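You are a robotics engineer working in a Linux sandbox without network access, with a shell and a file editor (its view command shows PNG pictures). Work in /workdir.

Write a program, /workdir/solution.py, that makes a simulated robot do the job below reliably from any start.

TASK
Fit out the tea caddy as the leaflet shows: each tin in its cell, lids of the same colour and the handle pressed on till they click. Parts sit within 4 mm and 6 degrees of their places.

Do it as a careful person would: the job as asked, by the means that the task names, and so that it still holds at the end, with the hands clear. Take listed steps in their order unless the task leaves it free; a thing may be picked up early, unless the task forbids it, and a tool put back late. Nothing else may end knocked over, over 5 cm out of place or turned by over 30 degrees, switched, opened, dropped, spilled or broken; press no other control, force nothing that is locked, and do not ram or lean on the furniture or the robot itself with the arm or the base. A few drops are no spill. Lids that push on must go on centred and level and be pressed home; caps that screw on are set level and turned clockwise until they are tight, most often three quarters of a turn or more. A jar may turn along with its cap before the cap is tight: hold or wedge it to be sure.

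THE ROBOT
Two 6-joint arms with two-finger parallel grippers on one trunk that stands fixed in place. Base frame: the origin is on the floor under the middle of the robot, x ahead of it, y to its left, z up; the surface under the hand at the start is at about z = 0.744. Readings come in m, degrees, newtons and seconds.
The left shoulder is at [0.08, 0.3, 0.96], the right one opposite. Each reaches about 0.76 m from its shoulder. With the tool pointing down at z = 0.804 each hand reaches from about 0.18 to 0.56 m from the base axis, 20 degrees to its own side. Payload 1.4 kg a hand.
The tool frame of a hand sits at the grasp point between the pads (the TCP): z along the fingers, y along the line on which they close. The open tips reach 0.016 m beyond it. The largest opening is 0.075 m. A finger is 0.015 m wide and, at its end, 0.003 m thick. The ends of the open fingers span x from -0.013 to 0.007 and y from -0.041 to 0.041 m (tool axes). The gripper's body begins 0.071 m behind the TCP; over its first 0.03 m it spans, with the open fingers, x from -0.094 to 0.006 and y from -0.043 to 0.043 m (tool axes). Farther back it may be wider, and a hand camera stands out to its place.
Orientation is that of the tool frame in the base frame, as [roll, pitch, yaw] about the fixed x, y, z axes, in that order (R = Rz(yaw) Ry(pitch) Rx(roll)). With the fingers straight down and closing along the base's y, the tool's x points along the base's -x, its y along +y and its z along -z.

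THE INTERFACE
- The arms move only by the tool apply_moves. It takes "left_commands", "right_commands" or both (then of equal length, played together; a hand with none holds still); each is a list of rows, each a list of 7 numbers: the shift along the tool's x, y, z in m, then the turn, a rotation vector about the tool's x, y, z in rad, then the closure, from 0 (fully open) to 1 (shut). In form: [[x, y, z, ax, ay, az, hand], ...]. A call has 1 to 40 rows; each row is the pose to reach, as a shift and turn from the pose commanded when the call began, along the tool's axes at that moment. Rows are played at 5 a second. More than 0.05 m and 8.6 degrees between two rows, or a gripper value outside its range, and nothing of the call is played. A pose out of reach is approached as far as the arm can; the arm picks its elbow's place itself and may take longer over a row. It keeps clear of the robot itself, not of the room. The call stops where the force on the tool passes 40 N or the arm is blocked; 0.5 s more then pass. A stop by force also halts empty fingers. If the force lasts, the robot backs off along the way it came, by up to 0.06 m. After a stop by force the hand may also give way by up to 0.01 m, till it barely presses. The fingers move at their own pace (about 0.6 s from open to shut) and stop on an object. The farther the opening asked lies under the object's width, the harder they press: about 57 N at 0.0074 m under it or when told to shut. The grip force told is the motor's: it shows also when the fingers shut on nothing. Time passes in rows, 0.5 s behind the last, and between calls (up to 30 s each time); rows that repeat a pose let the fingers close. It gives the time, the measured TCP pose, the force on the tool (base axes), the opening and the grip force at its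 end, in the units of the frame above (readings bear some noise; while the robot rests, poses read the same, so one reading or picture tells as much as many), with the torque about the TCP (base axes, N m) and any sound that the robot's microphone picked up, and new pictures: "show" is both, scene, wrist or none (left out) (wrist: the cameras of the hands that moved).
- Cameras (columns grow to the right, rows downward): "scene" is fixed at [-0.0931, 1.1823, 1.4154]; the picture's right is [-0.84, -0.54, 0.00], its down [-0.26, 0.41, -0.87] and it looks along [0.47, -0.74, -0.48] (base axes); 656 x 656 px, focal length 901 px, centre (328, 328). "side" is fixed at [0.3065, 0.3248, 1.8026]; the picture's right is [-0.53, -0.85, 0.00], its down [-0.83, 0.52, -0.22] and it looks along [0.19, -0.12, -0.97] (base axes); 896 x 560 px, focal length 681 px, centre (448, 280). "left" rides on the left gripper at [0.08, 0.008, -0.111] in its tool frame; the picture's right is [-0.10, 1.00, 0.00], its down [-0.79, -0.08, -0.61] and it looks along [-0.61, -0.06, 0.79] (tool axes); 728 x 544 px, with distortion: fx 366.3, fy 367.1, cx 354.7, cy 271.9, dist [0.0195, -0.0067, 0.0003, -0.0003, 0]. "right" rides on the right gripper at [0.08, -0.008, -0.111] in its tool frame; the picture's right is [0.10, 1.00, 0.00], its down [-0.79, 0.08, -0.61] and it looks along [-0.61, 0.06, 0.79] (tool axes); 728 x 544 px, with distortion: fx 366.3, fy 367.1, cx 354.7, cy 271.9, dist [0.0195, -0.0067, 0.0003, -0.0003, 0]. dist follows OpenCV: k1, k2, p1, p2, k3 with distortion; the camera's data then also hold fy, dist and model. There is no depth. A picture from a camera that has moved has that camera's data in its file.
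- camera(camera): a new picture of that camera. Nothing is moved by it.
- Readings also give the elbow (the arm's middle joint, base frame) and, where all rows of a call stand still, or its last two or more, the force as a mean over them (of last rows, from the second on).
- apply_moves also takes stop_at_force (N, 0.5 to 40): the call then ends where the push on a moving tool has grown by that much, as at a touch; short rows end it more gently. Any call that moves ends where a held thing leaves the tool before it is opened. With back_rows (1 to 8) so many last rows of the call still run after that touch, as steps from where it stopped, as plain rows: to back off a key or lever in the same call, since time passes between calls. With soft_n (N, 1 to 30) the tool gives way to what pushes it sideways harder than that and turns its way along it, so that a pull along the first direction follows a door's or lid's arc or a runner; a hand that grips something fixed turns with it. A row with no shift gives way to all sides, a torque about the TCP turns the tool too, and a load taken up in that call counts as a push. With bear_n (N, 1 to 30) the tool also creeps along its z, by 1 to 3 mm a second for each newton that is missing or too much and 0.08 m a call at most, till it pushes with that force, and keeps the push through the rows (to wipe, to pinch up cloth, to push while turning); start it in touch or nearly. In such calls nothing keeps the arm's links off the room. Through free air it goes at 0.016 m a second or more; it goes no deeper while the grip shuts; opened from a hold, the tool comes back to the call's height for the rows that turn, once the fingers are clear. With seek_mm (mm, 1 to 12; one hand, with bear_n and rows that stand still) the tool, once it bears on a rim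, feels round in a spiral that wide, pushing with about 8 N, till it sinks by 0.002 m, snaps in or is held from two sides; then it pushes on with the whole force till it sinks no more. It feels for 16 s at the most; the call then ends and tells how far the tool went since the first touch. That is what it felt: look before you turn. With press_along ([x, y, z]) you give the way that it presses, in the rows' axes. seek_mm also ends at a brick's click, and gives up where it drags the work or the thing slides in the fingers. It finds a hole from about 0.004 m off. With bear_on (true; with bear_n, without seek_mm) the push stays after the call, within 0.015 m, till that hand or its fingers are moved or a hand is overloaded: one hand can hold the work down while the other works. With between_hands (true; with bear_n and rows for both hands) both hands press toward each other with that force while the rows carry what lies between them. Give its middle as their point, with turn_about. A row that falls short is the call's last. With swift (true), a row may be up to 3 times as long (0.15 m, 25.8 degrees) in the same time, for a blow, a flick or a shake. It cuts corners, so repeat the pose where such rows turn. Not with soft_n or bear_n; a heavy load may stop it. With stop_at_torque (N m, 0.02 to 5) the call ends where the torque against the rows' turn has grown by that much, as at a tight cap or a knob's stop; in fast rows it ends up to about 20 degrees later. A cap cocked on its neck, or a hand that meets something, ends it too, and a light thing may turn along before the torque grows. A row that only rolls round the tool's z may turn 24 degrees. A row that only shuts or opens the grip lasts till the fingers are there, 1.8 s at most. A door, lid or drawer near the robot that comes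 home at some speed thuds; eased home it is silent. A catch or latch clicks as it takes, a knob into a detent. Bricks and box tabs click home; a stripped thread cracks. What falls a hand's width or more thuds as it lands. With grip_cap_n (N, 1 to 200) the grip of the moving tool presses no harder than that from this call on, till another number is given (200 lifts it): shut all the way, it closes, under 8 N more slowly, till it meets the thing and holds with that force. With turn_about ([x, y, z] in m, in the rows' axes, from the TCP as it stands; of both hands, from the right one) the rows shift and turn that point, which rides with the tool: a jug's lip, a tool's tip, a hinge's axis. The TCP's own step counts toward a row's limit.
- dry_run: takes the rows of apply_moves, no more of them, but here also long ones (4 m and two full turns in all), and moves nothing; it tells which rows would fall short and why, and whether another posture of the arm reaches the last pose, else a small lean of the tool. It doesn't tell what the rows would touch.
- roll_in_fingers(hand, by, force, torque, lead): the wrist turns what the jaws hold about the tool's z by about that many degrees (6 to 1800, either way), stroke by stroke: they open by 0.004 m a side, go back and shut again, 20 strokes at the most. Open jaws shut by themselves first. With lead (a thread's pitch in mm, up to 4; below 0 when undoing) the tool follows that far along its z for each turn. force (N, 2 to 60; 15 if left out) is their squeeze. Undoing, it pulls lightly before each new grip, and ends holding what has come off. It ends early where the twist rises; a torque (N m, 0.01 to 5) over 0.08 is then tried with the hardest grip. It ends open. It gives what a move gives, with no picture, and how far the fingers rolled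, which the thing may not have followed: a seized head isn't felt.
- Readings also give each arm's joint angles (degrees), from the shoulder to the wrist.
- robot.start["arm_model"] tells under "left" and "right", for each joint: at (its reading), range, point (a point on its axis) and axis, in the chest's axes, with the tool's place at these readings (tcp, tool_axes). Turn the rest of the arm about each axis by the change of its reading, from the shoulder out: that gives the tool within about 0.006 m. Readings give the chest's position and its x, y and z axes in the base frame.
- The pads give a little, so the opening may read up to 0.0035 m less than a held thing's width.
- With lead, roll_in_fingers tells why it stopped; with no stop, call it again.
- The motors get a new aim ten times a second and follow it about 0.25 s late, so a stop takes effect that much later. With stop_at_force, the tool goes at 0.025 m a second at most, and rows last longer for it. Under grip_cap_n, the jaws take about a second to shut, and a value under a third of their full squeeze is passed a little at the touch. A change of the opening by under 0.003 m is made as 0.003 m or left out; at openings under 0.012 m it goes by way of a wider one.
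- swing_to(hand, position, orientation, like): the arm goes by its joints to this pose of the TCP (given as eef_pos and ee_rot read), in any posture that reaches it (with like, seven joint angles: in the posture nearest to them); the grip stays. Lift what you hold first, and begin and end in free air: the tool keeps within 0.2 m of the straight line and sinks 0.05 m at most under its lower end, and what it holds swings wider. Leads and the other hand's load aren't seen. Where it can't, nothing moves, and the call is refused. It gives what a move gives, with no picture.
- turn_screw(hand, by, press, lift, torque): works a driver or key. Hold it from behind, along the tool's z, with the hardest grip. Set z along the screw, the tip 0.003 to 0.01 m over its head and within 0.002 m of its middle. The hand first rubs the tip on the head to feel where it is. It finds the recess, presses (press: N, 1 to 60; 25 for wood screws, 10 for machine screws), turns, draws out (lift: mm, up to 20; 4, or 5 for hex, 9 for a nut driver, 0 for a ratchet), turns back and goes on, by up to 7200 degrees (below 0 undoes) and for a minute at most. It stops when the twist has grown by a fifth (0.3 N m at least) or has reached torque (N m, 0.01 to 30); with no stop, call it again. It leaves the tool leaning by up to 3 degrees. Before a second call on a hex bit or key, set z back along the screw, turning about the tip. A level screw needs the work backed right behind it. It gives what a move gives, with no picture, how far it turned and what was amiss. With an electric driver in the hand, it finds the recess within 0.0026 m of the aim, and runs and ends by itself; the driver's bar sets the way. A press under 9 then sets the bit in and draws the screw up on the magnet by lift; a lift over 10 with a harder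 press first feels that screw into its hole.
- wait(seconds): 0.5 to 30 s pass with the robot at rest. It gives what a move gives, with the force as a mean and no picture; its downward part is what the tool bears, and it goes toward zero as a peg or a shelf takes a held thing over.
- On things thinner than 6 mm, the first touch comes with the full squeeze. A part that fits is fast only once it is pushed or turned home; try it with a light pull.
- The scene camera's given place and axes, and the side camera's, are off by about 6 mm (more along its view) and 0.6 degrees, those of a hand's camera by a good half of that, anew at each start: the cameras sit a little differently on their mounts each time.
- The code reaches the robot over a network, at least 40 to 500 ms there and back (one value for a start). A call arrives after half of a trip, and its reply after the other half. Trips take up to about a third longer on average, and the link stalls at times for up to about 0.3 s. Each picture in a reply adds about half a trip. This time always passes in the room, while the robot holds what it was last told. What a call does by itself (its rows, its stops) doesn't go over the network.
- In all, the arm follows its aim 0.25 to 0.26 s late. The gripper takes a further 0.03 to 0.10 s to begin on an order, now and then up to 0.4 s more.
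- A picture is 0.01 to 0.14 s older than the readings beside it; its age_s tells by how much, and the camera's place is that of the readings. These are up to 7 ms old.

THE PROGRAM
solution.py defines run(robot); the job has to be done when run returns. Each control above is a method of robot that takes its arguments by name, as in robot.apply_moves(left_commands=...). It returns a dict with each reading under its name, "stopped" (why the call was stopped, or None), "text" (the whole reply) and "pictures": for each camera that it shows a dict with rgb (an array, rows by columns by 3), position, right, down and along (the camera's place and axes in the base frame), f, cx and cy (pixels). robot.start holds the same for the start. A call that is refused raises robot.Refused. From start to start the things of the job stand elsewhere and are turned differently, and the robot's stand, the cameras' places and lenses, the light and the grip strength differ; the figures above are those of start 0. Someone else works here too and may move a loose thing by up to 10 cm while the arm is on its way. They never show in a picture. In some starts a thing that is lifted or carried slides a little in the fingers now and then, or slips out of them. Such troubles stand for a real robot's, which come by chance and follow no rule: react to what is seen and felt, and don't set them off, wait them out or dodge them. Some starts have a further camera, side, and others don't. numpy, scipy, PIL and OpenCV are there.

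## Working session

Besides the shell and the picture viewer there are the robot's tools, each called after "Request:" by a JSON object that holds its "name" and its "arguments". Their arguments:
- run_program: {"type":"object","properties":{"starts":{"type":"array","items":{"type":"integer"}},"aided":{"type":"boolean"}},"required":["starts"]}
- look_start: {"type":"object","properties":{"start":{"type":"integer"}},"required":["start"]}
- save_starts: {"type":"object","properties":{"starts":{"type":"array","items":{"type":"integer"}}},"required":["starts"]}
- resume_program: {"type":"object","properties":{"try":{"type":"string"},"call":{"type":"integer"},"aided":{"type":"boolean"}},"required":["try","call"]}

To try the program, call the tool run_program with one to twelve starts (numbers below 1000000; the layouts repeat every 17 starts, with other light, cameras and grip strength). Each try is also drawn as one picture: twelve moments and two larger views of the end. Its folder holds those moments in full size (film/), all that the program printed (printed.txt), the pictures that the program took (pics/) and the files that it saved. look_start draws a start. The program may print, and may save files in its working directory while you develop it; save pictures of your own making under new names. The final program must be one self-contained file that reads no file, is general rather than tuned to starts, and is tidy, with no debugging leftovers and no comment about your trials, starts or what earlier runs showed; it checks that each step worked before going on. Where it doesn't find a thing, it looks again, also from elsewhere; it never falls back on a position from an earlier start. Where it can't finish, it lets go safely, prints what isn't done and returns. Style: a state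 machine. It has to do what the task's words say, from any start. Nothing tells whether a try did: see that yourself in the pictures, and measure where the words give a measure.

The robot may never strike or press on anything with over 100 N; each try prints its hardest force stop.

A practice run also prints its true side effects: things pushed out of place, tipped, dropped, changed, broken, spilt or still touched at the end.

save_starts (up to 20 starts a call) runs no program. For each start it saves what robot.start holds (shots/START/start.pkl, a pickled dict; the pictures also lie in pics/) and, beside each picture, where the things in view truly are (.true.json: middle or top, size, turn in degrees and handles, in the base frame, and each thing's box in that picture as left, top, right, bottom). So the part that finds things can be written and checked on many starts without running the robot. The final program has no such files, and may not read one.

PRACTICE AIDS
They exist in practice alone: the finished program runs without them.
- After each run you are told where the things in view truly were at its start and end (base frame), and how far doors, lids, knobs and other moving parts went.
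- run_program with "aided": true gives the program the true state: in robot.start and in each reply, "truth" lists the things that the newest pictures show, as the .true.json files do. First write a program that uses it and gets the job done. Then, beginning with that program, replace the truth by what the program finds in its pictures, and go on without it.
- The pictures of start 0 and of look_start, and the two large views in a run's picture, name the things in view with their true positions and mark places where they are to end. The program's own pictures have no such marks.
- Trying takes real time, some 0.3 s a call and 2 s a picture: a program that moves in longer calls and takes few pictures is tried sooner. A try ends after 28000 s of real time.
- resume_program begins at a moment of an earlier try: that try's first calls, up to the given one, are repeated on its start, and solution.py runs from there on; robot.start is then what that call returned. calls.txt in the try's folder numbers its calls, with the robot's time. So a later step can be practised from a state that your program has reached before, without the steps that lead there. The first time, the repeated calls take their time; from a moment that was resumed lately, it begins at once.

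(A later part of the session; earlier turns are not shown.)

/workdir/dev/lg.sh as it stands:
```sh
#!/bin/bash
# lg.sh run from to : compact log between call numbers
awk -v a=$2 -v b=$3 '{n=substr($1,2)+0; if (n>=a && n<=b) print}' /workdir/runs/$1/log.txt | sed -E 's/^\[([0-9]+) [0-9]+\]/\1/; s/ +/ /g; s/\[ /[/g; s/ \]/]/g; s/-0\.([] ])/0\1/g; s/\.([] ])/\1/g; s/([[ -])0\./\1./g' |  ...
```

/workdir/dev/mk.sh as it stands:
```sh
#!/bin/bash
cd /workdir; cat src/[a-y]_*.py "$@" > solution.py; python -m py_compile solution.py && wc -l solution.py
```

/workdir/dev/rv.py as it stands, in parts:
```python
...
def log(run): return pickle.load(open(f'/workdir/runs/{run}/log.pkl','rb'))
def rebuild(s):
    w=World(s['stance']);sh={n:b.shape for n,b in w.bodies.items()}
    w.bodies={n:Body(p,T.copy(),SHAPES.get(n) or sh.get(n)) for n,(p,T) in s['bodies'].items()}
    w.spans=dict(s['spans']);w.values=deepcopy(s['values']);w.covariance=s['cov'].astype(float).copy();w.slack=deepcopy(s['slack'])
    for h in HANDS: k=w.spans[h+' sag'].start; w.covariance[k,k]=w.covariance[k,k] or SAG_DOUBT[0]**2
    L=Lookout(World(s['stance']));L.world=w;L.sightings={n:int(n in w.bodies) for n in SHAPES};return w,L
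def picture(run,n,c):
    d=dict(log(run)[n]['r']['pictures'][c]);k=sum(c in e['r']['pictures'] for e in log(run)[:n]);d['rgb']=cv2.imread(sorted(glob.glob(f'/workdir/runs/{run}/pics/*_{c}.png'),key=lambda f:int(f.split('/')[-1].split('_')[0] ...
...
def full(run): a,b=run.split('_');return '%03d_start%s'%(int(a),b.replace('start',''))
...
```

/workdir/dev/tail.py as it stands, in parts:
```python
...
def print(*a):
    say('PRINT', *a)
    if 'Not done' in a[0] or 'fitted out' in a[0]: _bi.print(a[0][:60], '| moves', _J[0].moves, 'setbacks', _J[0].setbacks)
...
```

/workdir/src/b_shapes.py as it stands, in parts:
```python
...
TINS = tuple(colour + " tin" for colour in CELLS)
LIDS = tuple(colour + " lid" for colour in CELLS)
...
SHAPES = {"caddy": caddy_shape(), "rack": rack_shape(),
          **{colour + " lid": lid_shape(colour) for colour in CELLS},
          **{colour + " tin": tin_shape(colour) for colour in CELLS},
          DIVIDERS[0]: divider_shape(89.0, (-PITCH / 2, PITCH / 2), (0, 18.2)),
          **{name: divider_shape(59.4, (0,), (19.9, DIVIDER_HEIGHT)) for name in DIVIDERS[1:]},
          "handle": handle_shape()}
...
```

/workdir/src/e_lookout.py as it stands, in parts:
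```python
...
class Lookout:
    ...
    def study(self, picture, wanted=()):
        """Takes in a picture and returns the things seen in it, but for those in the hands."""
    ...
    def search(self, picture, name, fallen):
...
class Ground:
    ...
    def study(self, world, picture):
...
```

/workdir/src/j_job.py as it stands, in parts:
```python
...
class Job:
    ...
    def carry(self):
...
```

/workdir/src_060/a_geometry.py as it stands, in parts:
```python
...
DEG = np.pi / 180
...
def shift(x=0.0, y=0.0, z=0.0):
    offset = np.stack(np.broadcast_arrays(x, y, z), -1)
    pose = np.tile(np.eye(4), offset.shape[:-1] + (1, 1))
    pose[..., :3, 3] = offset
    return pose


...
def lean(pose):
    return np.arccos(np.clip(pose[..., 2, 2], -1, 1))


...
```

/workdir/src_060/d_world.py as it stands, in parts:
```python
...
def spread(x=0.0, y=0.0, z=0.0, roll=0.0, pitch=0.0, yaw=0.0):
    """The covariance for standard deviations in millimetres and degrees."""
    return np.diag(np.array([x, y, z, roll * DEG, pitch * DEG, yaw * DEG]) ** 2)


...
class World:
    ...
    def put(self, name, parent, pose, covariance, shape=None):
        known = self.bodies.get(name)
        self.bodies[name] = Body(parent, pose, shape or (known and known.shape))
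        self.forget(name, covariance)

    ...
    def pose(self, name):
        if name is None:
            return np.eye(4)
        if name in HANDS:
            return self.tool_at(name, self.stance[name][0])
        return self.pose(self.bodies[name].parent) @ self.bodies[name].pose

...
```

```bash
cd /workdir; cat src/j_job.py
```

```text
# ---------------------------------------------------------------- the job

SURVEY = ((0, 0, 220, 40, 0, -5, 0), (32, 42, 260, 50, -15, 8, 8), (-10, 10, 300, 40, 25, 15, -10),
          (-42, -32, 260, 50, 15, 8, -8))
SEARCH_PLACES = ((700, 0), (700, 300), (700, -300), (550, 600), (450, 0), (400, 300), (400, -300), (500, -600))
SEARCH_AREA = drum((50, 15), (150, 15))
PECKS = np.array([(0, 0), (0, 0), (0, 1), (0, -1), (1.5, 0.5), (-1.5, -0.5),
                  (1.2, -1.3), (-1.2, 1.3), (0.6, 2), (-0.6, -2)])
HOVER, ENTERED, STRIDE, STROKE = 4.5, 3.2, 12.0, 28.0
NUDGES = ((3, -1.5), (6, 1.6))
PRESSES = (6, 13, 19, 25, 31)
WIGGLE = np.array([(1, 0), (0, 1), (-1, 0), (0, -1)] * 2 + [(0, 0)])
ALONG_PADS = np.array([1, 0, 1, 0, 1, 0])
NARROW = 8.0
MOST_TRIES, MOST_SETBACKS, MOST_MOVES = 3, 20, 70


class State(Enum):
    """Each state's value names the method of Job that does its work and returns the next state."""
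    SURVEY = "survey"
    CHOOSE = "choose"
    SEARCH = "search"
    REACH = "reach"
    GRIP = "grip"
    SLIDE = "slide"
    LIFT = "lift"
    CARRY = "carry"
    TOW = "tow"
    ENTER = "enter"
    LOWER = "lower"
    PRESS = "press"
    RELEASE = "release"
    CHECK = "check"
    RECOVER = "recover"
    RETRY = "retry"
    SET_DOWN = "set_down"
    RETRIEVE = "retrieve"
    FINISH = "finish"
    DONE = "done"


class Job:
    def __init__(self, robot):
        self.robot, self.arms = robot, Arms(robot)
        self.world, self.ground = self.arms.world, Ground()
        self.lookout, self.planner = Lookout(self.world), Planner(self.world, self.ground)
        self.strategy = Strategy(self.planner)
        self.todo, self.given_up = [name for step in STEPS for name in step], []
        self.lenses, self.bystanders, self.watching = {}, {}, []
        self.move = self.origin = self.clear_height = self.rack_home = self.front = None
        self.moves = self.setbacks = self.tries = 0

    def run(self):
        state = State.SURVEY
        while state is not State.DONE:
            try:
                state = getattr(self, state.value)()
            except (Setback, self.robot.Refused) as trouble:
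                print(f"{state.name}: {trouble}")
                self.setbacks += 1
                state = State.DONE if state is State.FINISH else State.RECOVER
        left = self.given_up + self.todo
        print("Not done: " + ", ".join(left) if left else "The caddy is fitted out.")

    # ---- looking

    def study(self, pictures, wanted=(), mapping=False):
        seen = set()
        for picture in pictures:
            seen.update(self.lookout.study(picture, set(wanted) - seen))
            self.lenses[picture.hand] = picture
            if mapping:
                self.ground.study(self.world, picture)
        for picture, hand in product(pictures, HANDS):
            seen.update(self.lookout.confirm(picture, self.world.riders(hand))[0])
        self.lookout.sightings.update({name: self.lookout.sightings[name] or 1 for name in seen})
        return seen

    def look(self, *hands, show="wrist", **options):
        return self.study(self.arms.pictures(hands, show), **options)

    def aim_camera(self, hand, points, axis, postures=()):
        """Brings an empty hand to where its camera sees the points, clear of these postures of the other arm."""
        view = self.planner.viewpoint(hand, self.lenses[hand], points, axis, [*postures, self.arms.joints(OTHER[hand])])
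        if view is not None:
            self.arms.set_opening(hand, NARROW)
            with suppress(Setback):
                self.travel(hand, view)

    def look_at(self, points, wanted, axis=(0, 0, 1)):
        hand = min((hand for hand in HANDS if not self.planner.load(hand)),
                   key=lambda hand: norm(points.mean(0) - SHOULDER[hand]))
        if not self.planner.load(OTHER[hand]):
            self.rest(OTHER[hand])
        self.aim_camera(hand, points, axis)
        return self.look(hand, OTHER[hand], show="both", wanted=wanted)

    def watch_from_aside(self):
        """Lets the free hand's camera watch the seat too, for a lean that the holding hand's own can't see."""
        hand, (length, width, _) = self.move.hand, SHAPES[self.move.name].high
        foot = grid(np.linspace(-1.05, 1.05, 9) * length, (-width - 5.5, width + 5.5), (1, 25))
        postures = [self.world.joints_for(hand, self.over_seat(height)) for height in (self.move.handling.lift, 0)]
        self.aim_camera(OTHER[hand], carry(self.seat_pose() @ shift(z=self.move.seat.depth), foot),
                        self.over_seat(0)[:3, 1], postures)
        self.watching = [OTHER[hand], hand]

    def missing(self):
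        racked = set(RACKED) - set(self.strategy.loose())
        needed = ["caddy", *("rack" if name in racked else name for name in self.todo)]
        return [name for name in needed if not self.lookout.sightings[name]]

    def find(self, name):
        """Looks for a thing where it was last, from above and from the sides, and then all over the table."""
        views = [(place, (0, 0, 1)) for place in SEARCH_PLACES]
        if name in self.world.bodies:
            last = upright(self.world.pose(name))
            views[:0] = [(last[:2, 3], last[:3, axis]) for axis in (2, 1, 2, 0, 1)]
        return any(name in self.look_at(carry(self.world.pose("table") @ shift(*place), SEARCH_AREA), [name], axis)
                   for place, axis in views * 2)

    def look_from_aside(self, points, wanted):
        hand = OTHER[self.move.hand]
        posture = self.arms.joints(hand)
        self.aim_camera(hand, points, (0, 0, 1))
        seen = self.look(hand, OTHER[hand], show="both", wanted=wanted)
        self.travel(hand, posture)
        return seen

    def look_before_taking(self):
        """Makes sure that the thing is still there: it shows, or else what it stands in or bears."""
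        name, hand = self.move.name, self.move.hand
        holder = self.world.bodies[name].parent
        signs = {name, holder, *self.world.riders(name)}
        seen = (signs & self.look(hand, wanted=signs)
                or signs & self.look_from_aside(carry(self.world.pose(name), SHAPES[name].spots), signs))
        if not seen and self.world.match(self.lenses[hand], name).share > 0.3:
            self.lookout.sightings[name if holder == "table" else holder] = 0
            raise Setback(f"the {name} isn't where it was")

    def note_bystanders(self):
        involved = self.move.name, self.world.bodies[self.move.name].parent
        self.bystanders = {name: self.world.pose(name) for name in self.world.riders("table") if name not in involved}

    def disturbed(self):
        """Whether one of the other things has been moved meanwhile; those that have gone missing are looked for."""
        noted = self.bystanders
        for name, pose in noted.items():
            if not self.lookout.sightings[name]:
                self.look_from_aside(pose[:3, 3] + SEARCH_AREA, [name])
        self.note_bystanders()
        return not all(alike(pose, self.world.pose(name), 25, 180) for name, pose in noted.items())

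    # ---- moving

    def travel(self, hand, goal):
        if np.abs(goal - self.arms.joints(hand)).max() > 2.5 * DEG:
            opening = max(self.arms.opening(hand), (1 - self.arms.closure[hand]) * WIDE_OPEN)
            self.arms.follow({hand: self.planner.route(hand, goal, opening)}, 0.55 if self.planner.load(hand) else 1)

    def rest(self, hand):
        self.travel(hand, REST[hand])

    def withdraw(self):
        """Takes the hand straight up from among the things."""
        if self.clear_height:
            height, self.clear_height = self.clear_height - self.world.pose(self.move.hand)[2, 3], None
            self.arms.rise(self.move.hand, height)

    def let_go(self):
        hand, handling = self.move.hand, self.move.handling
        self.arms.work_fingers(hand, max(self.arms.opening(hand), handling.parting))
        if handling.backing and self.clear_height:
            with suppress(OutOfReach):
                self.arms.go(hand, self.world.pose(hand) @ shift(z=-handling.backing))
        self.withdraw()

    def over_thing(self, height):
        return shift(z=height) @ self.world.pose(self.move.name) @ self.move.grip

    def over_seat(self, height, offset=(0, 0)):
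        """The tool's pose that holds the thing so high over its seat."""
        return shift(z=height) @ self.seat_pose() @ shift(*offset) @ inv(self.world.bodies[self.move.name].pose)

    def seat_pose(self):
        return self.world.pose(self.move.seat.parent) @ self.move.seat.pose

    def misfit(self):
        """Where the ends of the thing's foot are, from their places in the seat."""
        shape = SHAPES[self.move.name]
        ends = np.array([(shape.low[0], 0, 0), (shape.high[0], 0, 0)]) * (not shape.rings)
        return carry(inv(self.seat_pose()) @ self.world.pose(self.move.name), ends) - ends

    def off_centre(self):
        return norm(self.misfit()[:, :2], axis=1).max()

    def holding(self):
        hand = self.move.hand
        return self.arms.opening(hand) > self.move.handling.width / 3 and self.arms.reply[hand + "_grasp_force"] > 4

    def check_grip(self):
        if not self.holding():
            raise Setback(f"the {self.move.name} has slipped out")

    def allow_slip(self, distance, angle):
        pads = adjoint(inv(self.world.bodies[self.move.name].pose) @ shift(*PAD_POINT))
        slip = spread(distance, 0.08 * distance, distance, 0.15 * distance, angle, 0.12 * distance)
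        self.world.loosen(self.move.name, pads @ slip @ pads.T)

    def hangs_lower(self, amount):
        """An early touch tells that the thing hangs lower in the fingers than it seemed."""
        body = self.world.bodies[self.move.name]
        body.pose = body.pose @ shift(z=-min(amount, 4))
        self.allow_slip(2, 2.5)

    def allow_nudge(self, name, amount):
        """Contact may have moved this thing and whatever it stands in."""
        while name != "table":
            body = self.world.bodies[name]
            self.world.loosen(name, level(body.pose, amount ** 2 * spread(1, 1, yaw=0.4)))
            name = body.parent

    def assume_in(self, seat):
        doubt = spread(0.6 * seat.play, 0.6 * seat.play) + SEATED
        self.world.put(self.move.name, seat.parent, seat.pose, level(seat.pose, doubt))
        self.allow_nudge(seat.parent, 1)

    def hover(self, offset):
        """Steers the thing by sight to just over the mouth of its seat."""
        seat = self.move.seat
        for _ in range(4):
            if not self.arms.settle(self.move.hand, self.over_seat(seat.depth, offset), seat.play / 2, HOVER):
                return
            self.check_grip()
            self.allow_slip(0.3, 0.4)
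            self.look(*self.watching)

    def sound(self):
        """After a touch, the heights of the thing's ends over its seat."""
        self.check_grip()
        self.allow_slip(0.3, 2.5)
        self.allow_nudge(self.move.seat.parent, 0.7)
        self.look(*self.watching)
        return self.misfit()[:, 2]

    def bear(self, force, wiggle):
        foot = self.world.bodies[self.move.name].pose[:3, 3]
        forces = np.c_[wiggle * WIGGLE, np.full(len(WIGGLE), -force)]
        self.arms.push(self.move.hand, foot, *forces, drive=BRACED_WRIST if wiggle else 1)

    def resting_places(self):
        """Where the hand can put its load down: a racked part where it came from, or else on a free spot."""
        name = self.move.name
        spots = [] if name in DIVIDERS else self.strategy.spots(name, keep_off=feet(name, self.seat_pose()))
        return [self.origin] * (name in RACKED) + [spot for spot, _ in spots]

    def head_for(self, *seats):
        move = self.strategy.redirected(self.move, seats)
        if not move:
            self.tries = max(self.tries, MOST_TRIES)
            raise Setback(f"the hand can't bring the {self.move.name} to its seat")
        self.move = move
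        return State.CARRY

    def give_up(self, name):
        """Leaves out a part and all that needs it; one that is gone is no longer in the way."""
        if name in self.world.riders("table") and not self.lookout.sightings[name]:
            self.world.put(name, None, np.eye(4), spread())
        self.given_up += [part for part in self.todo
                          if name in (part, self.strategy.seats[part].parent, "caddy", "rack", *DIVIDERS)] or [name]
        self.todo = [part for part in self.todo if part not in self.given_up]
        return State.FINISH if name == "caddy" else State.CHOOSE

    # ---- the states

    def survey(self):
        taken = self.robot.start["pictures"]
        self.study([Picture(name, taken[name]) for name in (*FIXED_CAMERAS, *HANDS) if name in taken], mapping=True)
        for hand in HANDS:
            self.arms.set_opening(hand, NARROW)
        for left_bearing, right_bearing, *posture in SURVEY:
            self.arms.follow({hand: between(self.arms.joints(hand), stand_by(hand, bearing, *posture))
                              for hand, bearing in zip(HANDS, (left_bearing, right_bearing))})
            self.look(*HANDS, mapping=True)
        self.ground.finish(self.world)
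        return State.CHOOSE

    def choose(self):
        self.moves += 1
        if self.moves > MOST_MOVES or self.setbacks > MOST_SETBACKS:
            return State.FINISH
        votes = self.lookout.label_votes
        if not self.front and TINS[0] in self.todo[:1] and abs(votes) > 0.8:
            self.front = np.sign(votes)
            self.strategy.seats = leaflet(self.front)
        if self.missing() or not self.front and TINS[0] in self.todo[:1]:
            return State.SEARCH
        if not self.todo:
            self.move = self.rack_home is not None and self.strategy.restoring("rack", self.rack_home)
            return State.REACH if self.move else State.FINISH
        self.move = self.strategy.next_move(self.todo)
        return State.REACH if self.move else self.give_up(self.todo[0])

    def search(self):
        if self.missing():
            name = self.missing()[0]
            return State.CHOOSE if self.find(name) else self.give_up(name)
        caddy, votes = self.world.pose("caddy"), self.lookout.label_votes
        for side in SIDES:
            self.look_at(carry(caddy, LABEL * (1, side, 1)), ["caddy"], caddy[:3, 1])
        if abs(self.lookout.label_votes) <= abs(votes):
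            raise Setback("the caddy's label can't be seen")
        return State.CHOOSE

    def reach(self):
        hand, handling = self.move.hand, self.move.handling
        self.note_bystanders()
        self.rest(OTHER[hand])
        self.arms.regain(hand)
        self.arms.set_opening(hand, handling.opening)
        for _ in range(3):
            planned = self.over_thing(handling.lift)
            self.travel(hand, self.world.joints_for(hand, planned))
            self.look_before_taking()
            if self.disturbed():
                return State.CHOOSE
            if alike(planned, self.over_thing(handling.lift), 8, 4):
                return State.GRIP
            cost = self.planner.pose_costs(hand, self.over_thing(0)[None], handling.opening, handling.lift)
            if not (alike(planned, self.over_thing(handling.lift), 30, 10) and np.isfinite(cost[0])):
                break
        self.planner.failures[hand].append(shift(z=-handling.lift) @ planned)
        return State.CHOOSE

    def grip(self):
        name, hand, handling = self.move.name, self.move.hand, self.move.handling
        self.clear_height = self.over_thing(handling.lift)[2, 3]
        self.arms.settle(hand, self.over_thing(0.6 * handling.lift), 2)
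        if not handling.width:
            self.arms.go(hand, self.over_thing(-0.4 * handling.press))
            return State.SLIDE
        self.arms.go(hand, self.over_thing(0), 0.2)
        self.arms.settle(hand, self.over_thing(0), 1.5)
        self.arms.work_fingers(hand, handling.squeeze)
        if not self.holding() or self.arms.opening(hand) > handling.width + 3:
            raise Setback(f"the fingers missed the {name}")
        return State.SLIDE if handling.slides else State.LIFT

    def slide(self):
        name, hand, world = self.move.name, self.move.hand, self.world
        if name == "rack" and self.rack_home is None:
            self.rack_home = world.bodies[name].pose
        start = world.pose(name)
        grip, motion = inv(start) @ world.pose(hand), to_vector(inv(start) @ self.seat_pose())
        force = 2 * unit(rotate(start, motion[:3])) - (0, 0, self.move.handling.press)
        try:
            self.arms.push(hand, FINGER_END[0], force * (0, 0, 1))
            for share in (*np.linspace(0, 1, 2 + int(norm(motion[:3]) / 20))[1:], 1):
                tool = start @ to_pose(share * motion) @ grip
                self.arms.go(hand, tool, 0.2, effort=(FINGER_END[0], force))
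                lag = (carry(tool, FINGER_END) - carry(world.pose(hand), FINGER_END))[0]
                force += 0.1 * lag * (1, 1, 0)
                if norm(force[:2]) > 12:
                    raise Setback(f"the {name} doesn't slide")
        finally:
            moved = inv(world.pose("table")) @ world.pose(hand) @ inv(grip)
            world.put(name, "table", shift(*moved[:2, 3]) @ turn("z", heading(moved)), spread(8, 8, yaw=4))
        return State.RELEASE

    def lift(self):
        name, hand, body = self.move.name, self.move.hand, self.world.bodies[self.move.name]
        self.origin, self.tries, self.arms.clicks = Seat(body.parent, body.pose), 0, 0
        if body.parent == "rack":
            self.origin = Seat("rack", upright(body.pose), RACK_TOP - RACK_FLOOR, 0.8)
        missed_by = to_vector(inv(self.world.pose(hand)) @ self.over_thing(0))
        self.allow_nudge(body.parent, 2)
        self.world.put(name, hand, to_pose(missed_by * ALONG_PADS) @ inv(self.move.hold), spread())
        self.allow_slip(2, 2.5)
        self.withdraw()
        self.check_grip()
        return State.CARRY

    def carry(self):
        name, hand, seat, lift = self.move.name, self.move.hand, self.move.seat, self.move.handling.lift
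        planned = self.over_seat(lift)
        self.rest(OTHER[hand])
        self.travel(hand, self.world.joints_for(hand, planned))
        self.check_grip()
        self.watching = [hand]
        if name in RACKED or seat.depth and (self.move.handling is RIGHTING or self.tries):
            self.watch_from_aside()
        seen = self.look(*self.watching, wanted=["caddy"] * (seat.parent != "table"))
        if seat.parent != "table" and not {"caddy", seat.parent} & seen:
            self.find("caddy")
        if not self.disturbed() and alike(planned, self.over_seat(lift), 15, 8):
            return State.TOW if name == "handle" and seat.parent in TINS else State.ENTER
        return self.head_for(seat)

    def tow(self):
        """Lowers the handle's far leg behind a tin and pulls it nearer stroke by stroke; then the handle goes back."""
        hand, tin, lift = self.move.hand, self.move.seat.parent, self.move.handling.lift
        self.clear_height = self.over_seat(lift)[2, 3]

        def way_left():
            return self.strategy.way_left(tin, self.strategy.middle(tin))

        self.arms.settle(hand, self.over_seat(lift), 3)
        self.look(*self.watching)
        while (before := way_left()) > STROKE / 2:
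            self.arms.go(hand, self.over_seat(0), 0.2)
            self.arms.settle(hand, self.over_seat(0), 3)
            self.arms.go(hand, self.over_seat(0, (-LEG_GAP - STROKE, 0)), 0.12)
            body, expected = self.world.bodies[tin], self.seat_pose() @ shift(-STROKE)
            body.pose = inv(self.world.pose("table")) @ expected @ inv(self.move.seat.pose)
            self.allow_nudge(tin, STROKE / 3)
            self.check_grip()
            self.allow_slip(1, 2.5)
            if tin not in self.look(*self.watching, wanted=[tin]) or way_left() > before - 5:
                raise Setback(f"the {tin} doesn't come along")
            self.move.seat = self.strategy.astride(tin, hand)
            if abs((inv(expected) @ self.seat_pose())[1, 3]) > 35:
                break
        self.withdraw()
        return self.head_for(*self.resting_places())

    def enter(self):
        hand, seat = self.move.hand, self.move.seat
        self.arms.clicks, self.clear_height = 0, self.over_seat(self.move.handling.lift)[2, 3]
        if not seat.depth:
            self.arms.settle(hand, self.over_seat(0), seat.play / 2.5, HOVER)
            self.arms.dip(hand, 2 * HOVER)
            if (self.world.pose(self.move.name) - self.seat_pose())[2, 3] > 1.5 * HOVER:
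                self.tries = max(self.tries, MOST_TRIES)
                raise Setback(f"the {self.move.name} doesn't get down to the table")
            return State.RELEASE
        self.arms.settle(hand, self.over_seat(seat.depth + 10), 3)
        drift = np.zeros(2)
        for peck in PECKS if OTHER[hand] in self.watching else PECKS[:4]:
            self.hover((peck * (1, 1 + self.tries / 2) + drift) * seat.play)
            self.arms.dip(hand, self.misfit()[:, 2].mean() - seat.depth + 7)
            heights = self.sound()
            for force, sunk in NUDGES:
                if sunk < seat.depth - heights.max() < ENTERED and self.off_centre() < seat.play + 0.9:
                    self.bear(force, 1.5)
                    heights = self.sound()
            if heights.max() < seat.depth - ENTERED or self.arms.clicks:
                return State.LOWER
            if heights.min() < seat.depth - ENTERED:
                drift[0] = drift[0] / 2 + 0.7 * np.sign(heights[0] - heights[1])
            if heights.min() > seat.depth + 2 * seat.play:
                self.hangs_lower(heights.min() - seat.depth)
            self.arms.rise(hand, seat.depth + HOVER - min(heights.min(), seat.depth))
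        raise Setback(f"the {self.move.name} doesn't go in")

    def lower(self):
        hand, seat = self.move.hand, self.move.seat
        height, force, home = self.misfit()[:, 2].max(), 0, 7 if seat.clicks else 2 + 2 * seat.play
        while height > home and not self.arms.clicks:
            if force:
                self.bear(force, 2)
            else:
                self.arms.go(hand, self.over_seat(max(height - STRIDE, -4)), 0.12)
            heights = self.sound()
            force = 0 if heights.max() < max(height - 3, home) else 2 + 1.5 * force
            height = heights.max()
            if force > (20 if np.ptp(heights) < 5 else 3):
                raise Setback(f"the {self.move.name} is stuck")
        return State.PRESS

    def press(self):
        if not self.move.seat.clicks:
            self.bear(4, 0.7)
            return State.RELEASE
        for force in PRESSES:
            with suppress(OutOfReach):
                self.bear(force, 0)
            if self.arms.clicks:
                return State.RELEASE
        raise Setback(f"the {self.move.name} doesn't click")

    def release(self):
        self.arms.relax(self.move.hand)
        if self.planner.load(self.move.hand):
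            self.check_grip()
            self.assume_in(self.move.seat)
        self.let_go()
        return State.CHECK

    def check(self):
        name, hand = self.move.name, self.move.hand
        if name not in self.look(hand, OTHER[hand], wanted=[name]) and not self.find(name):
            return self.give_up(name)
        if self.move.seat.parent not in ("table", "rack"):
            self.todo.remove(name)
        return State.CHOOSE

    def recover(self):
        if self.setbacks > MOST_SETBACKS + 2 * MOST_TRIES:
            return State.FINISH
        if not self.move:
            return State.CHOOSE
        if self.planner.load(self.move.hand):
            if not self.holding():
                return State.RETRIEVE
            if self.move.seat.clicks and self.arms.clicks:
                return State.RELEASE
            return State.RETRY if self.tries < 2 * MOST_TRIES else State.SET_DOWN
        self.planner.failures[self.move.hand].append(self.over_thing(0))
        self.let_go()
        return State.CHOOSE

    def retry(self):
        """Tries the seat again; after some tries, the thing is put down to be taken anew."""
        self.planner.failures[self.move.hand].append(self.over_seat(0))
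        self.tries += 1
        self.allow_slip(4, 3)
        self.withdraw()
        seats = [self.move.seat] if self.tries < MOST_TRIES else self.resting_places()
        self.move = self.strategy.redirected(self.move, seats) or self.move
        return State.CARRY

    def set_down(self):
        """Lowers a load that has nowhere to go onto whatever is below it."""
        hand = self.move.hand
        room = hand_clearance(self.world, hand, *self.world.stance[hand], load=self.move.name)[0]
        self.clear_height = self.world.pose(hand)[2, 3] + self.move.handling.lift
        with suppress(Setback):
            self.arms.dip(hand, max(room, 1))
        return State.RETRIEVE

    def retrieve(self):
        """Looks for a thing that has slipped out, beginning where it has most likely come down."""
        name, seat = self.move.name, self.move.seat
        seated = seat.depth and not seat.clicks and self.off_centre() < 2 * seat.play
        below = Seat("table", shift(*self.world.pose(name)[:2, 3]))
        self.assume_in(seat if seated else self.origin if name in RACKED else below)
        if name == "handle" and not seated:
            self.world.attach(name, "table")
        self.lookout.sightings[name] = 0
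        self.let_go()
        if seated:
            return State.CHECK
        if not self.find(name):
            return self.give_up(name)
        if alike(self.world.relation(self.origin.parent, name)[0], self.origin.pose, 12, 180):
            self.world.attach(name, "table" if self.strategy.toppled(name) else self.origin.parent)
        return State.CHOOSE

    def finish(self):
        for hand in HANDS:
            if self.planner.load(hand):
                self.set_down()
                self.world.attach(self.move.name, "table")
                self.let_go()
        for hand in HANDS:
            self.rest(hand)
        self.look(*HANDS, show="both")
        return State.DONE


def run(robot):
    Job(robot).run()
```

```bash
cd /workdir/dev; export OMP_NUM_THREADS=1; cat lib.py | head -30; ls ../runs | tr '\n' ' ' | tail -c 2500
```

```text
import glob,sys,pickle,time
sys.path.insert(0,'/workdir/dev')
import util
from util import things,mont
for _f in sorted(glob.glob('/workdir/%s/[a-y]_*.py'%__import__('os').environ.get('SRC','src'))): exec(compile(open(_f).read(),_f,'exec'))
np.set_printoptions(precision=2,suppress=True,linewidth=200)
def stance_of(r): return {h:(read_joints(r,h),r[h+'_width']*1e3) for h in HANDS}
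def load(path,tags=None):
    out=[];truth={}
    for k,(tag,qc,r) in enumerate(pickle.load(open(path+'/log.pkl','rb'))):
        for t in r.get('truth') or []: truth.setdefault((t['name'],) if 'short' not in t['name'] else (t['name'],tuple(np.round(t['centre'],2))),t)
        if tags and tag not in tags or 'left_width' not in r: continue
        for c,d in (r.get('pictures') or {}).items():
            if 1:
                p=Picture(c,d);p.stance=stance_of(r);p.tag=tag;p.k=k;out.append(p)
    return out,list(truth.values())
def new_world(pics):
    w=World(pics[0].stance)
    for h in HANDS:
        p=next((p for p in pics if p.camera==h+' camera'),None)
        if p: w.put(p.camera,h,inv(forward(h,p.stance[h][0]))@p.told_pose,spread(2.5,2.5,3.5,.35,.35,.35))
    w.put('table',None,shift(z=742),spread(z=7))
    return w
def overlay(w,p,names=None,z=1,g=.8):
    im=cv2.resize((255*(p.rgb[:,:,::-1]/255)**g).astype(np.uint8),None,fx=z,fy=z,interpolation=cv2.INTER_CUBIC)
    for n,b in list(w.bodies.items()):
        if b.shape and (not names or n in names):
            e,_=w.visible_edges(p,n,np.zeros(6))
            for u in p.project(carry(inv(w.pose(p.camera))@w.pose(n),e[:,:3])): cv2.circle(im,tuple(np.round(((u+.5)*z-.5)*16).astype(int).tolist()),14,(255,0,255) if b.parent in HANDS else (0,255,0),-1,cv2.LINE_AA,4)
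    return im
art7 018_start8 019_start10 019_start13 019_start14 019_start15 019_start2 019_start23 019_start29 019_start30 019_start33 019_start5 019_start6 019_start7 020_start10 021_start29 022_start30 023_start30 024_start0 024_start1 024_start10 024_start11 024_start14 024_start15 024_start3 024_start4 024_start8 024_start9 025_start0 025_start1 025_start10 025_start14 025_start15 025_start22 025_start28 025_start3 025_start4 025_start70 025_start8 025_start9 026_start0 027_start0 028_start10 028_start12 028_start13 028_start16 028_start22 028_start27 028_start36 028_start42 028_start43 028_start6 028_start69 028_start70 029_start100 029_start101 029_start102 029_start103 029_start104 029_start105 029_start106 029_start107 029_start108 029_start109 029_start110 029_start111 030_start0 030_start108 030_start110 030_start3 030_start42 030_start9 031_start112 031_start113 031_start114 031_start115 031_start116 031_start117 031_start118 031_start119 031_start121 031_start122 031_start97 031_start99 032_start123 032_start124 032_start125 032_start126 032_start127 032_start128 032_start129 032_start130 032_start131 032_start132 032_start133 032_start99 033_start129 034_start129 035_start134 035_start135 035_start136 035_start138 035_start139 035_start140 035_start141 035_start142 035_start143 035_start144 035_start145 035_start146 036_start1000 036_start1001 036_start1002 036_start1003 036_start1004 036_start1005 036_start1006 036_start1007 036_start1008 036_start1009 036_start1010 036_start1011 037_start1002 038_start147 038_start148 038_start149 038_start150 038_start151 038_start152 038_start153 038_start154 038_start155 038_start156 038_start157 038_start158 039_start147 040_start150 041_start148 042_start157 043_start152 043_start159 043_start160 043_start161 043_start162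 043_start163 043_start164 043_start165 043_start166 043_start167 043_start168 043_start169 047_start202 047_start49 048_start100 048_start165 048_start170 048_start172 048_start173 048_start174 048_start175 048_start176 048_start177 048_start236 048_start253 048_start304 049_start1012 049_start1013 049_start1014 049_start1015 049_start1016 049_start1017 049_start1018 049_start1019 049_start1020 049_start1021 049_start1022 049_start1023 050_start1013 050_start1018 050_start1019 051_start1024 051_start1025 051_start1026 051_start1027 051_start1028 051_start1029 051_start1030 051_start1031 051_start1032 051_start1033 051_start1034 051_start1035 056_start1030 057_start1030 059_start1025 060_start1025 
```

```bash
cd /workdir/dev; export OMP_NUM_THREADS=1; cat > land.py <<'EOF'
"""land.py run:calls:name ... : forget the thing, search it in the pictures of these calls"""
from rv import *
for a in sys.argv[1:]:
    run,calls,name=a.split(':');run=full(run);lo,hi=map(int,calls.split('-'));name=name.replace('_',' ')
    for e in log(run)[lo:hi+1]:
        if 'world' not in e: continue
        for c in e['r']['pictures']:
            p=picture(run,e['n'],c);w,L=rebuild(e['world'])
            if p.camera not in w.bodies: continue
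            for k in L.sightings: L.sightings[k]*=2
            L.sightings[name]=0
            if name in w.bodies: w.put(name,'table',shift(-500,0),spread(),SHAPES[name])
            t=time.time();seen=L.study(p,[name]);T=w.bodies[name].pose if name in w.bodies else np.eye(4)
            tr=[np.round(np.array(x['centre'])*1e3) for x in e['r'].get('truth') or [] if name.split()[-1] in x['name'] and name.split()[0] in x['name']]
            print(run,e['n'],c,name in seen,np.round(carry(w.pose(name),np.vstack(SHAPES[name].solids)).mean(0)) if name in seen else '', 'lean %.0f'%(lean(T)/DEG) if name in seen else '',tr,'%.1fs'%(time.time()-t))
EOF
python land.py 57_1030:13-19:handle 60_1025:14-14:yellow_tin 60_1025:174-174:yellow_tin > /tmp/a.txt 2>&1 &
SRC=src_060 python land.py 57_1030:13-19:handle 60_1025:14-14:yellow_tin 60_1025:174-174:yellow_tin > /tmp/b.txt 2>&1; wait; cat /tmp/a.txt; echo; cat /tmp/b.txt; for r in 048_start177 048_start253 043_start166 048_start172 048_start175 050_start1013; do echo $r; grep -n -E "slipped|isn't where" ../runs/$r/printed.txt | head -3; grep -n -E "SEARCH|RETRIEVE" ../runs/$r/log.txt | cut -c1-100 | head -4; done
```

```text
057_start1030 13 scene False   [] 4.1s
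057_start1030 13 right False   [] 3.1s
057_start1030 13 left False   [] 1.7s
057_start1030 15 scene False   [] 3.5s
057_start1030 15 right False   [] 2.1s
057_start1030 15 left False   [] 1.8s
057_start1030 17 scene False   [] 3.4s
057_start1030 17 right False   [] 2.4s
057_start1030 17 left False   [] 1.8s
057_start1030 19 scene False   [] 3.4s
057_start1030 19 right True [ 495. -222.  796.] lean 179 [] 3.6s
057_start1030 19 left False   [] 2.1s
060_start1025 14 scene False   [array([ 874., -280.,  763.]), array([ 530., -428.,  745.])] 1.6s
060_start1025 14 right True [ 867. -298.  763.] lean 90 [array([ 874., -280.,  763.]), array([ 530., -428.,  745.])] 1.1s
060_start1025 14 left False   [array([ 874., -280.,  763.]), array([ 530., -428.,  745.])] 0.7s
060_start1025 174 scene False   [array([ 630., -169.,  763.]), array([ 530., -428.,  745.])] 1.9s
060_start1025 174 right True [ 623. -187.  761.] lean 90 [array([ 630., -169.,  763.]), array([ 530., -428.,  745.])] 1.3s
060_start1025 174 left False   [array([ 630., -169.,  763.]), array([ 530., -428.,  745.])] 0.3s

057_start1030 13 scene False   [] 3.0s
057_start1030 13 right False   [] 1.9s
057_start1030 13 left False   [] 2.2s
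057_start1030 15 scene False   [] 2.4s
057_start1030 15 right False   [] 2.2s
057_start1030 15 left False   [] 2.0s
057_start1030 17 scene False   [] 2.3s
057_start1030 17 right True [ 492. -222.  797.] lean 179 [] 1.8s
057_start1030 17 left False   [] 2.1s
057_start1030 19 scene False   [] 2.5s
057_start1030 19 right True [ 495. -222.  796.] lean 179 [] 2.5s
057_start1030 19 left False   [] 1.8s
060_start1025 14 scene False   [array([ 874., -280.,  763.]), array([ 530., -428.,  745.])] 1.5s
060_start1025 14 right True [ 867. -298.  763.] lean 90 [array([ 874., -280.,  763.]), array([ 530., -428.,  745.])] 1.3s
060_start1025 14 left False   [array([ 874., -280.,  763.]), array([ 530., -428.,  745.])] 0.3s
060_start1025 174 scene False   [array([ 630., -169.,  763.]), array([ 530., -428.,  745.])] 1.7s
060_start1025 174 right True [ 623. -187.  761.] lean 90 [array([ 630., -169.,  763.]), array([ 530., -428.,  745.])] 1.6s
060_start1025 174 left False   [array([ 630., -169.,  763.]), array([ 530., -428.,  745.])] 0.4s
048_start177
249:[251 615] RETRIEVE
048_start253
19:[18 57] RETRIEVE
043_start166
436:[369 908] SEARCH
469:[394 977] SEARCH
048_start172
112:[100 252] SEARCH
048_start175
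696:[604 1589] SEARCH
050_start1013
347:[442 1072] SEARCH
```

```bash
cd /workdir/dev; export OMP_NUM_THREADS=1; cat > land2.py <<'EOF'
from rv import *
for a in sys.argv[1:]:
    run,n,c,name=a.split(':');run=full(run);n=int(n);name=name.replace('_',' ');e=next(e for e in log(run)[n:] if 'world' in e and c in e['r']['pictures']);p=picture(run,e['n'],c);res=[]
    for seed in range(8):
        w,L=rebuild(e['world'])
        for k in L.sightings: L.sightings[k]*=2
        L.sightings[name]=0
        if name in w.bodies: w.put(name,'table',shift(-500,0),spread(),SHAPES[name])
        res.append(int(L.search(p,name,True)))
    print(a,res)
EOF
A="57_1030:15:right:handle 57_1030:17:right:handle 57_1030:19:right:handle"
python land2.py $A > /tmp/a.txt 2>&1 &
SRC=src_060 python land2.py $A > /tmp/b.txt 2>&1; wait; cat /tmp/a.txt; echo; cat /tmp/b.txt; cd ..; dev/lg.sh 048_start177 249 258 140 | head -20;  dev/lg.sh 048_start253 17 24 140 | head -20; for r in 043_start166:369 048_start172:100 048_start175:604 050_start1013:442; do dev/lg.sh ${r%:*} $((${r#*:}-2)) $((${r#*:}+4)) 140 | head -8; done
```

```text
57_1030:15:right:handle [0, 0, 0, 0, 0, 0, 0, 0]
57_1030:17:right:handle [1, 1, 0, 0, 1, 1, 1, 0]
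57_1030:19:right:handle [1, 1, 1, 0, 1, 0, 0, 1]

57_1030:15:right:handle [0, 0, 0, 0, 0, 0, 0, 0]
57_1030:17:right:handle [1, 1, 0, 0, 0, 0, 0, 1]
57_1030:19:right:handle [1, 0, 0, 0, 1, 0, 1, 1]
249 fingers 46 49.00 27.50
249 LIFT
250 REPLY stopped in row 11 (right hand): the held thing left the tool; the commanded pose is now the measured one ['stopped in row 11 (righ
251 PRINT LIFT: stopped in row 11 (right hand): the held thing left the tool; the commanded pose is now the measured one
251 RECOVER
251 RETRIEVE
252 fingers 55 54.60 .00
255 look lrs ca ra yeT 18 
255 == MOVE yellow tin right -> caddy cost 1.0 tilt 32 from [400 179] to [556 -15]
255 REACH
17 REPLY stopped in row 10 (right hand): the held thing left the tool; the commanded pose is now the measured one ['stopped in row 10 (right
18 PRINT LIFT: stopped in row 10 (right hand): the held thing left the tool; the commanded pose is now the measured one
18 RECOVER
18 RETRIEVE
19 fingers 55 54.80 .00
21 look rls ca ra blT 15 
21 == MOVE blue tin right -> table cost 3.0 tilt 40 from [489 -78] to [300 -160]
21 REACH
24 look r ca blT 8 
24 GRIP
367 fingers 56 55.70 .20
368 go [-2.2 .3 -3.5 0 .2 .1] [0 0 0] lean [0 0]
368 CHECK
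369 look rl ca reL 10 [.3 -.1 -.2] lean [.1 0]
369 SEARCH
371 look rls ca ra reL 13 [.3 0 -.2] lean [0 0]
371 == MOVE yellow lid right -> yellow tin cost 2.6 tilt 6 from [351 -220] to [441 1]
371 REACH
98 fingers 13 13.00 .10
99 go [-1.7 .5 -1.5 0 .1 0] [0 0 0 0 0 0] lean [0 0]
99 CHECK
100 look lr ca loD 7 [-.4 0 -.2 -.4 0 -.2] lean [0 .1]
100 SEARCH
103 look lrs ca ra loD 18 [-.4 .1 -.2 -.4 -.1 -.2] lean [0 .2]
103 == MOVE first short divider left -> caddy cost 2.6 tilt 30 from [522 -118] to [511 155]
103 REACH
602 look rls ca ra blT 8 
603 PRINT REACH: the blue lid isn't where it was
603 RECOVER
604 fingers 71.70 71.70 .00
604 SEARCH
606 look lrs ca ra blT 9 
608 look lrs ca ra blL blT 10 
608 == MOVE blue lid left -> blue tin cost 2.9 tilt 9 from [388 178] to [389 12]
440 fingers 55 54.90 .00
441 go [-2.4 0 -5.1 0 .5 0] [0 0 0] lean [0 0]
441 CHECK
442 look lr ca ra blT 11 [1.1 1.6 .2] lean [.4 -.1]
442 SEARCH
444 look lrs ca ra blT 15 [.7 1.5 .3] lean [.4 0]
444 == MOVE orange tin left -> caddy cost 1.3 tilt 32 from [625 415] to [476 32]
444 REACH
```

```bash
cd /workdir/dev; export OMP_NUM_THREADS=1; cat > land3.py <<'EOF'
from rv import *
for a in sys.argv[1:]:
    run,calls=a.split(':');run=full(run);lo,hi=map(int,calls.split('-'))
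    for e in log(run)[lo:hi+1]:
        if 'world' not in e: continue
        for c in e['r']['pictures']:
            p=picture(run,e['n'],c);out=[]
            for name in (*TINS,*LIDS):
                w,L=rebuild(e['world'])
                if p.camera not in w.bodies or name not in w.bodies or w.bodies[name].parent!='table': continue
                for k in L.sightings: L.sightings[k]*=2
                L.sightings[name]=0;T0=w.pose(name)
                w.put(name,'table',shift(-500,0),spread(),SHAPES[name])
                if L.search(p,name,True):
                    d=norm((w.pose(name)-T0)[:3,3]);out.append('.' if d<15 else '[%s off %.0f z %.0f lean %.0f]'%(name,d,w.bodies[name].pose[2,3],lean(w.pose(name))/DEG))
            print(run,e['n'],c,''.join(out))
EOF
python land3.py 48_177:253-255 48_253:19-21 43_166:370-371 51_1024:3-8 > /tmp/a.txt 2>&1 &
python land3.py 48_172:101-103 48_175:602-608 50_1013:443-444 51_1026:3-8 > /tmp/b.txt 2>&1; wait; cat /tmp/a.txt /tmp/b.txt
```

```text
048_start177 255 scene ........
048_start177 255 right ..
048_start177 255 left .
048_start253 21 scene ..[blue tin off 39 z 25 lean 90].......
048_start253 21 right .[blue tin off 40 z 25 lean 90]...
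048_start253 21 left ..
043_start166 371 scene ...
043_start166 371 right .
043_start166 371 left .
Traceback (most recent call last):
  File "/workdir/dev/land3.py", line 4, in <module>
    for e in log(run)[lo:hi+1]:
             ~~~^^^^^
  File "/workdir/dev/rv.py", line 6, in log
    def log(run): return pickle.load(open(f'/workdir/runs/{run}/log.pkl','rb'))
                                     ~~~~^^^^^^^^^^^^^^^^^^^^^^^^^^^^^^^^^^^^^
FileNotFoundError: [Errno 2] No such file or directory: '/workdir/runs/051_start1024/log.pkl'
048_start172 103 scene ............
048_start172 103 right ..
048_start172 103 left ..
048_start175 602 scene 
048_start175 602 right 
048_start175 602 left 
048_start175 606 scene 
048_start175 606 right 
048_start175 606 left 
048_start175 608 scene 
048_start175 608 right 
048_start175 608 left [blue lid off 71 z 0 lean 0]
050_start1013 444 scene ........
050_start1013 444 right ...
050_start1013 444 left ..
Traceback (most recent call last):
  File "/workdir/dev/land3.py", line 4, in <module>
    for e in log(run)[lo:hi+1]:
             ~~~^^^^^
  File "/workdir/dev/rv.py", line 6, in log
    def log(run): return pickle.load(open(f'/workdir/runs/{run}/log.pkl','rb'))
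                                     ~~~~^^^^^^^^^^^^^^^^^^^^^^^^^^^^^^^^^^^^^
FileNotFoundError: [Errno 2] No such file or directory: '/workdir/runs/051_start1026/log.pkl'
```

```bash
cd /workdir; export OMP_NUM_THREADS=1; cp -r src src_061; dev/mk.sh dev/tail.py && time python dev/fake.py 33 | tail -5; df -h /workdir | tail -1; du -sh runs
```

```text
2576 solution.py
The caddy is fitted out. | moves 18 setbacks 0
[277 586] == MOVE handle right -> table cost 2.1 tilt 6 from [ 546. -242.] to [350.  60.]
[369 786] PRINT The caddy is fitted out.
/dev/vda        252G   13G   69G  16% /
9.0G	runs
real	0m18.757s
user	0m17.556s
sys	0m0.984s
```

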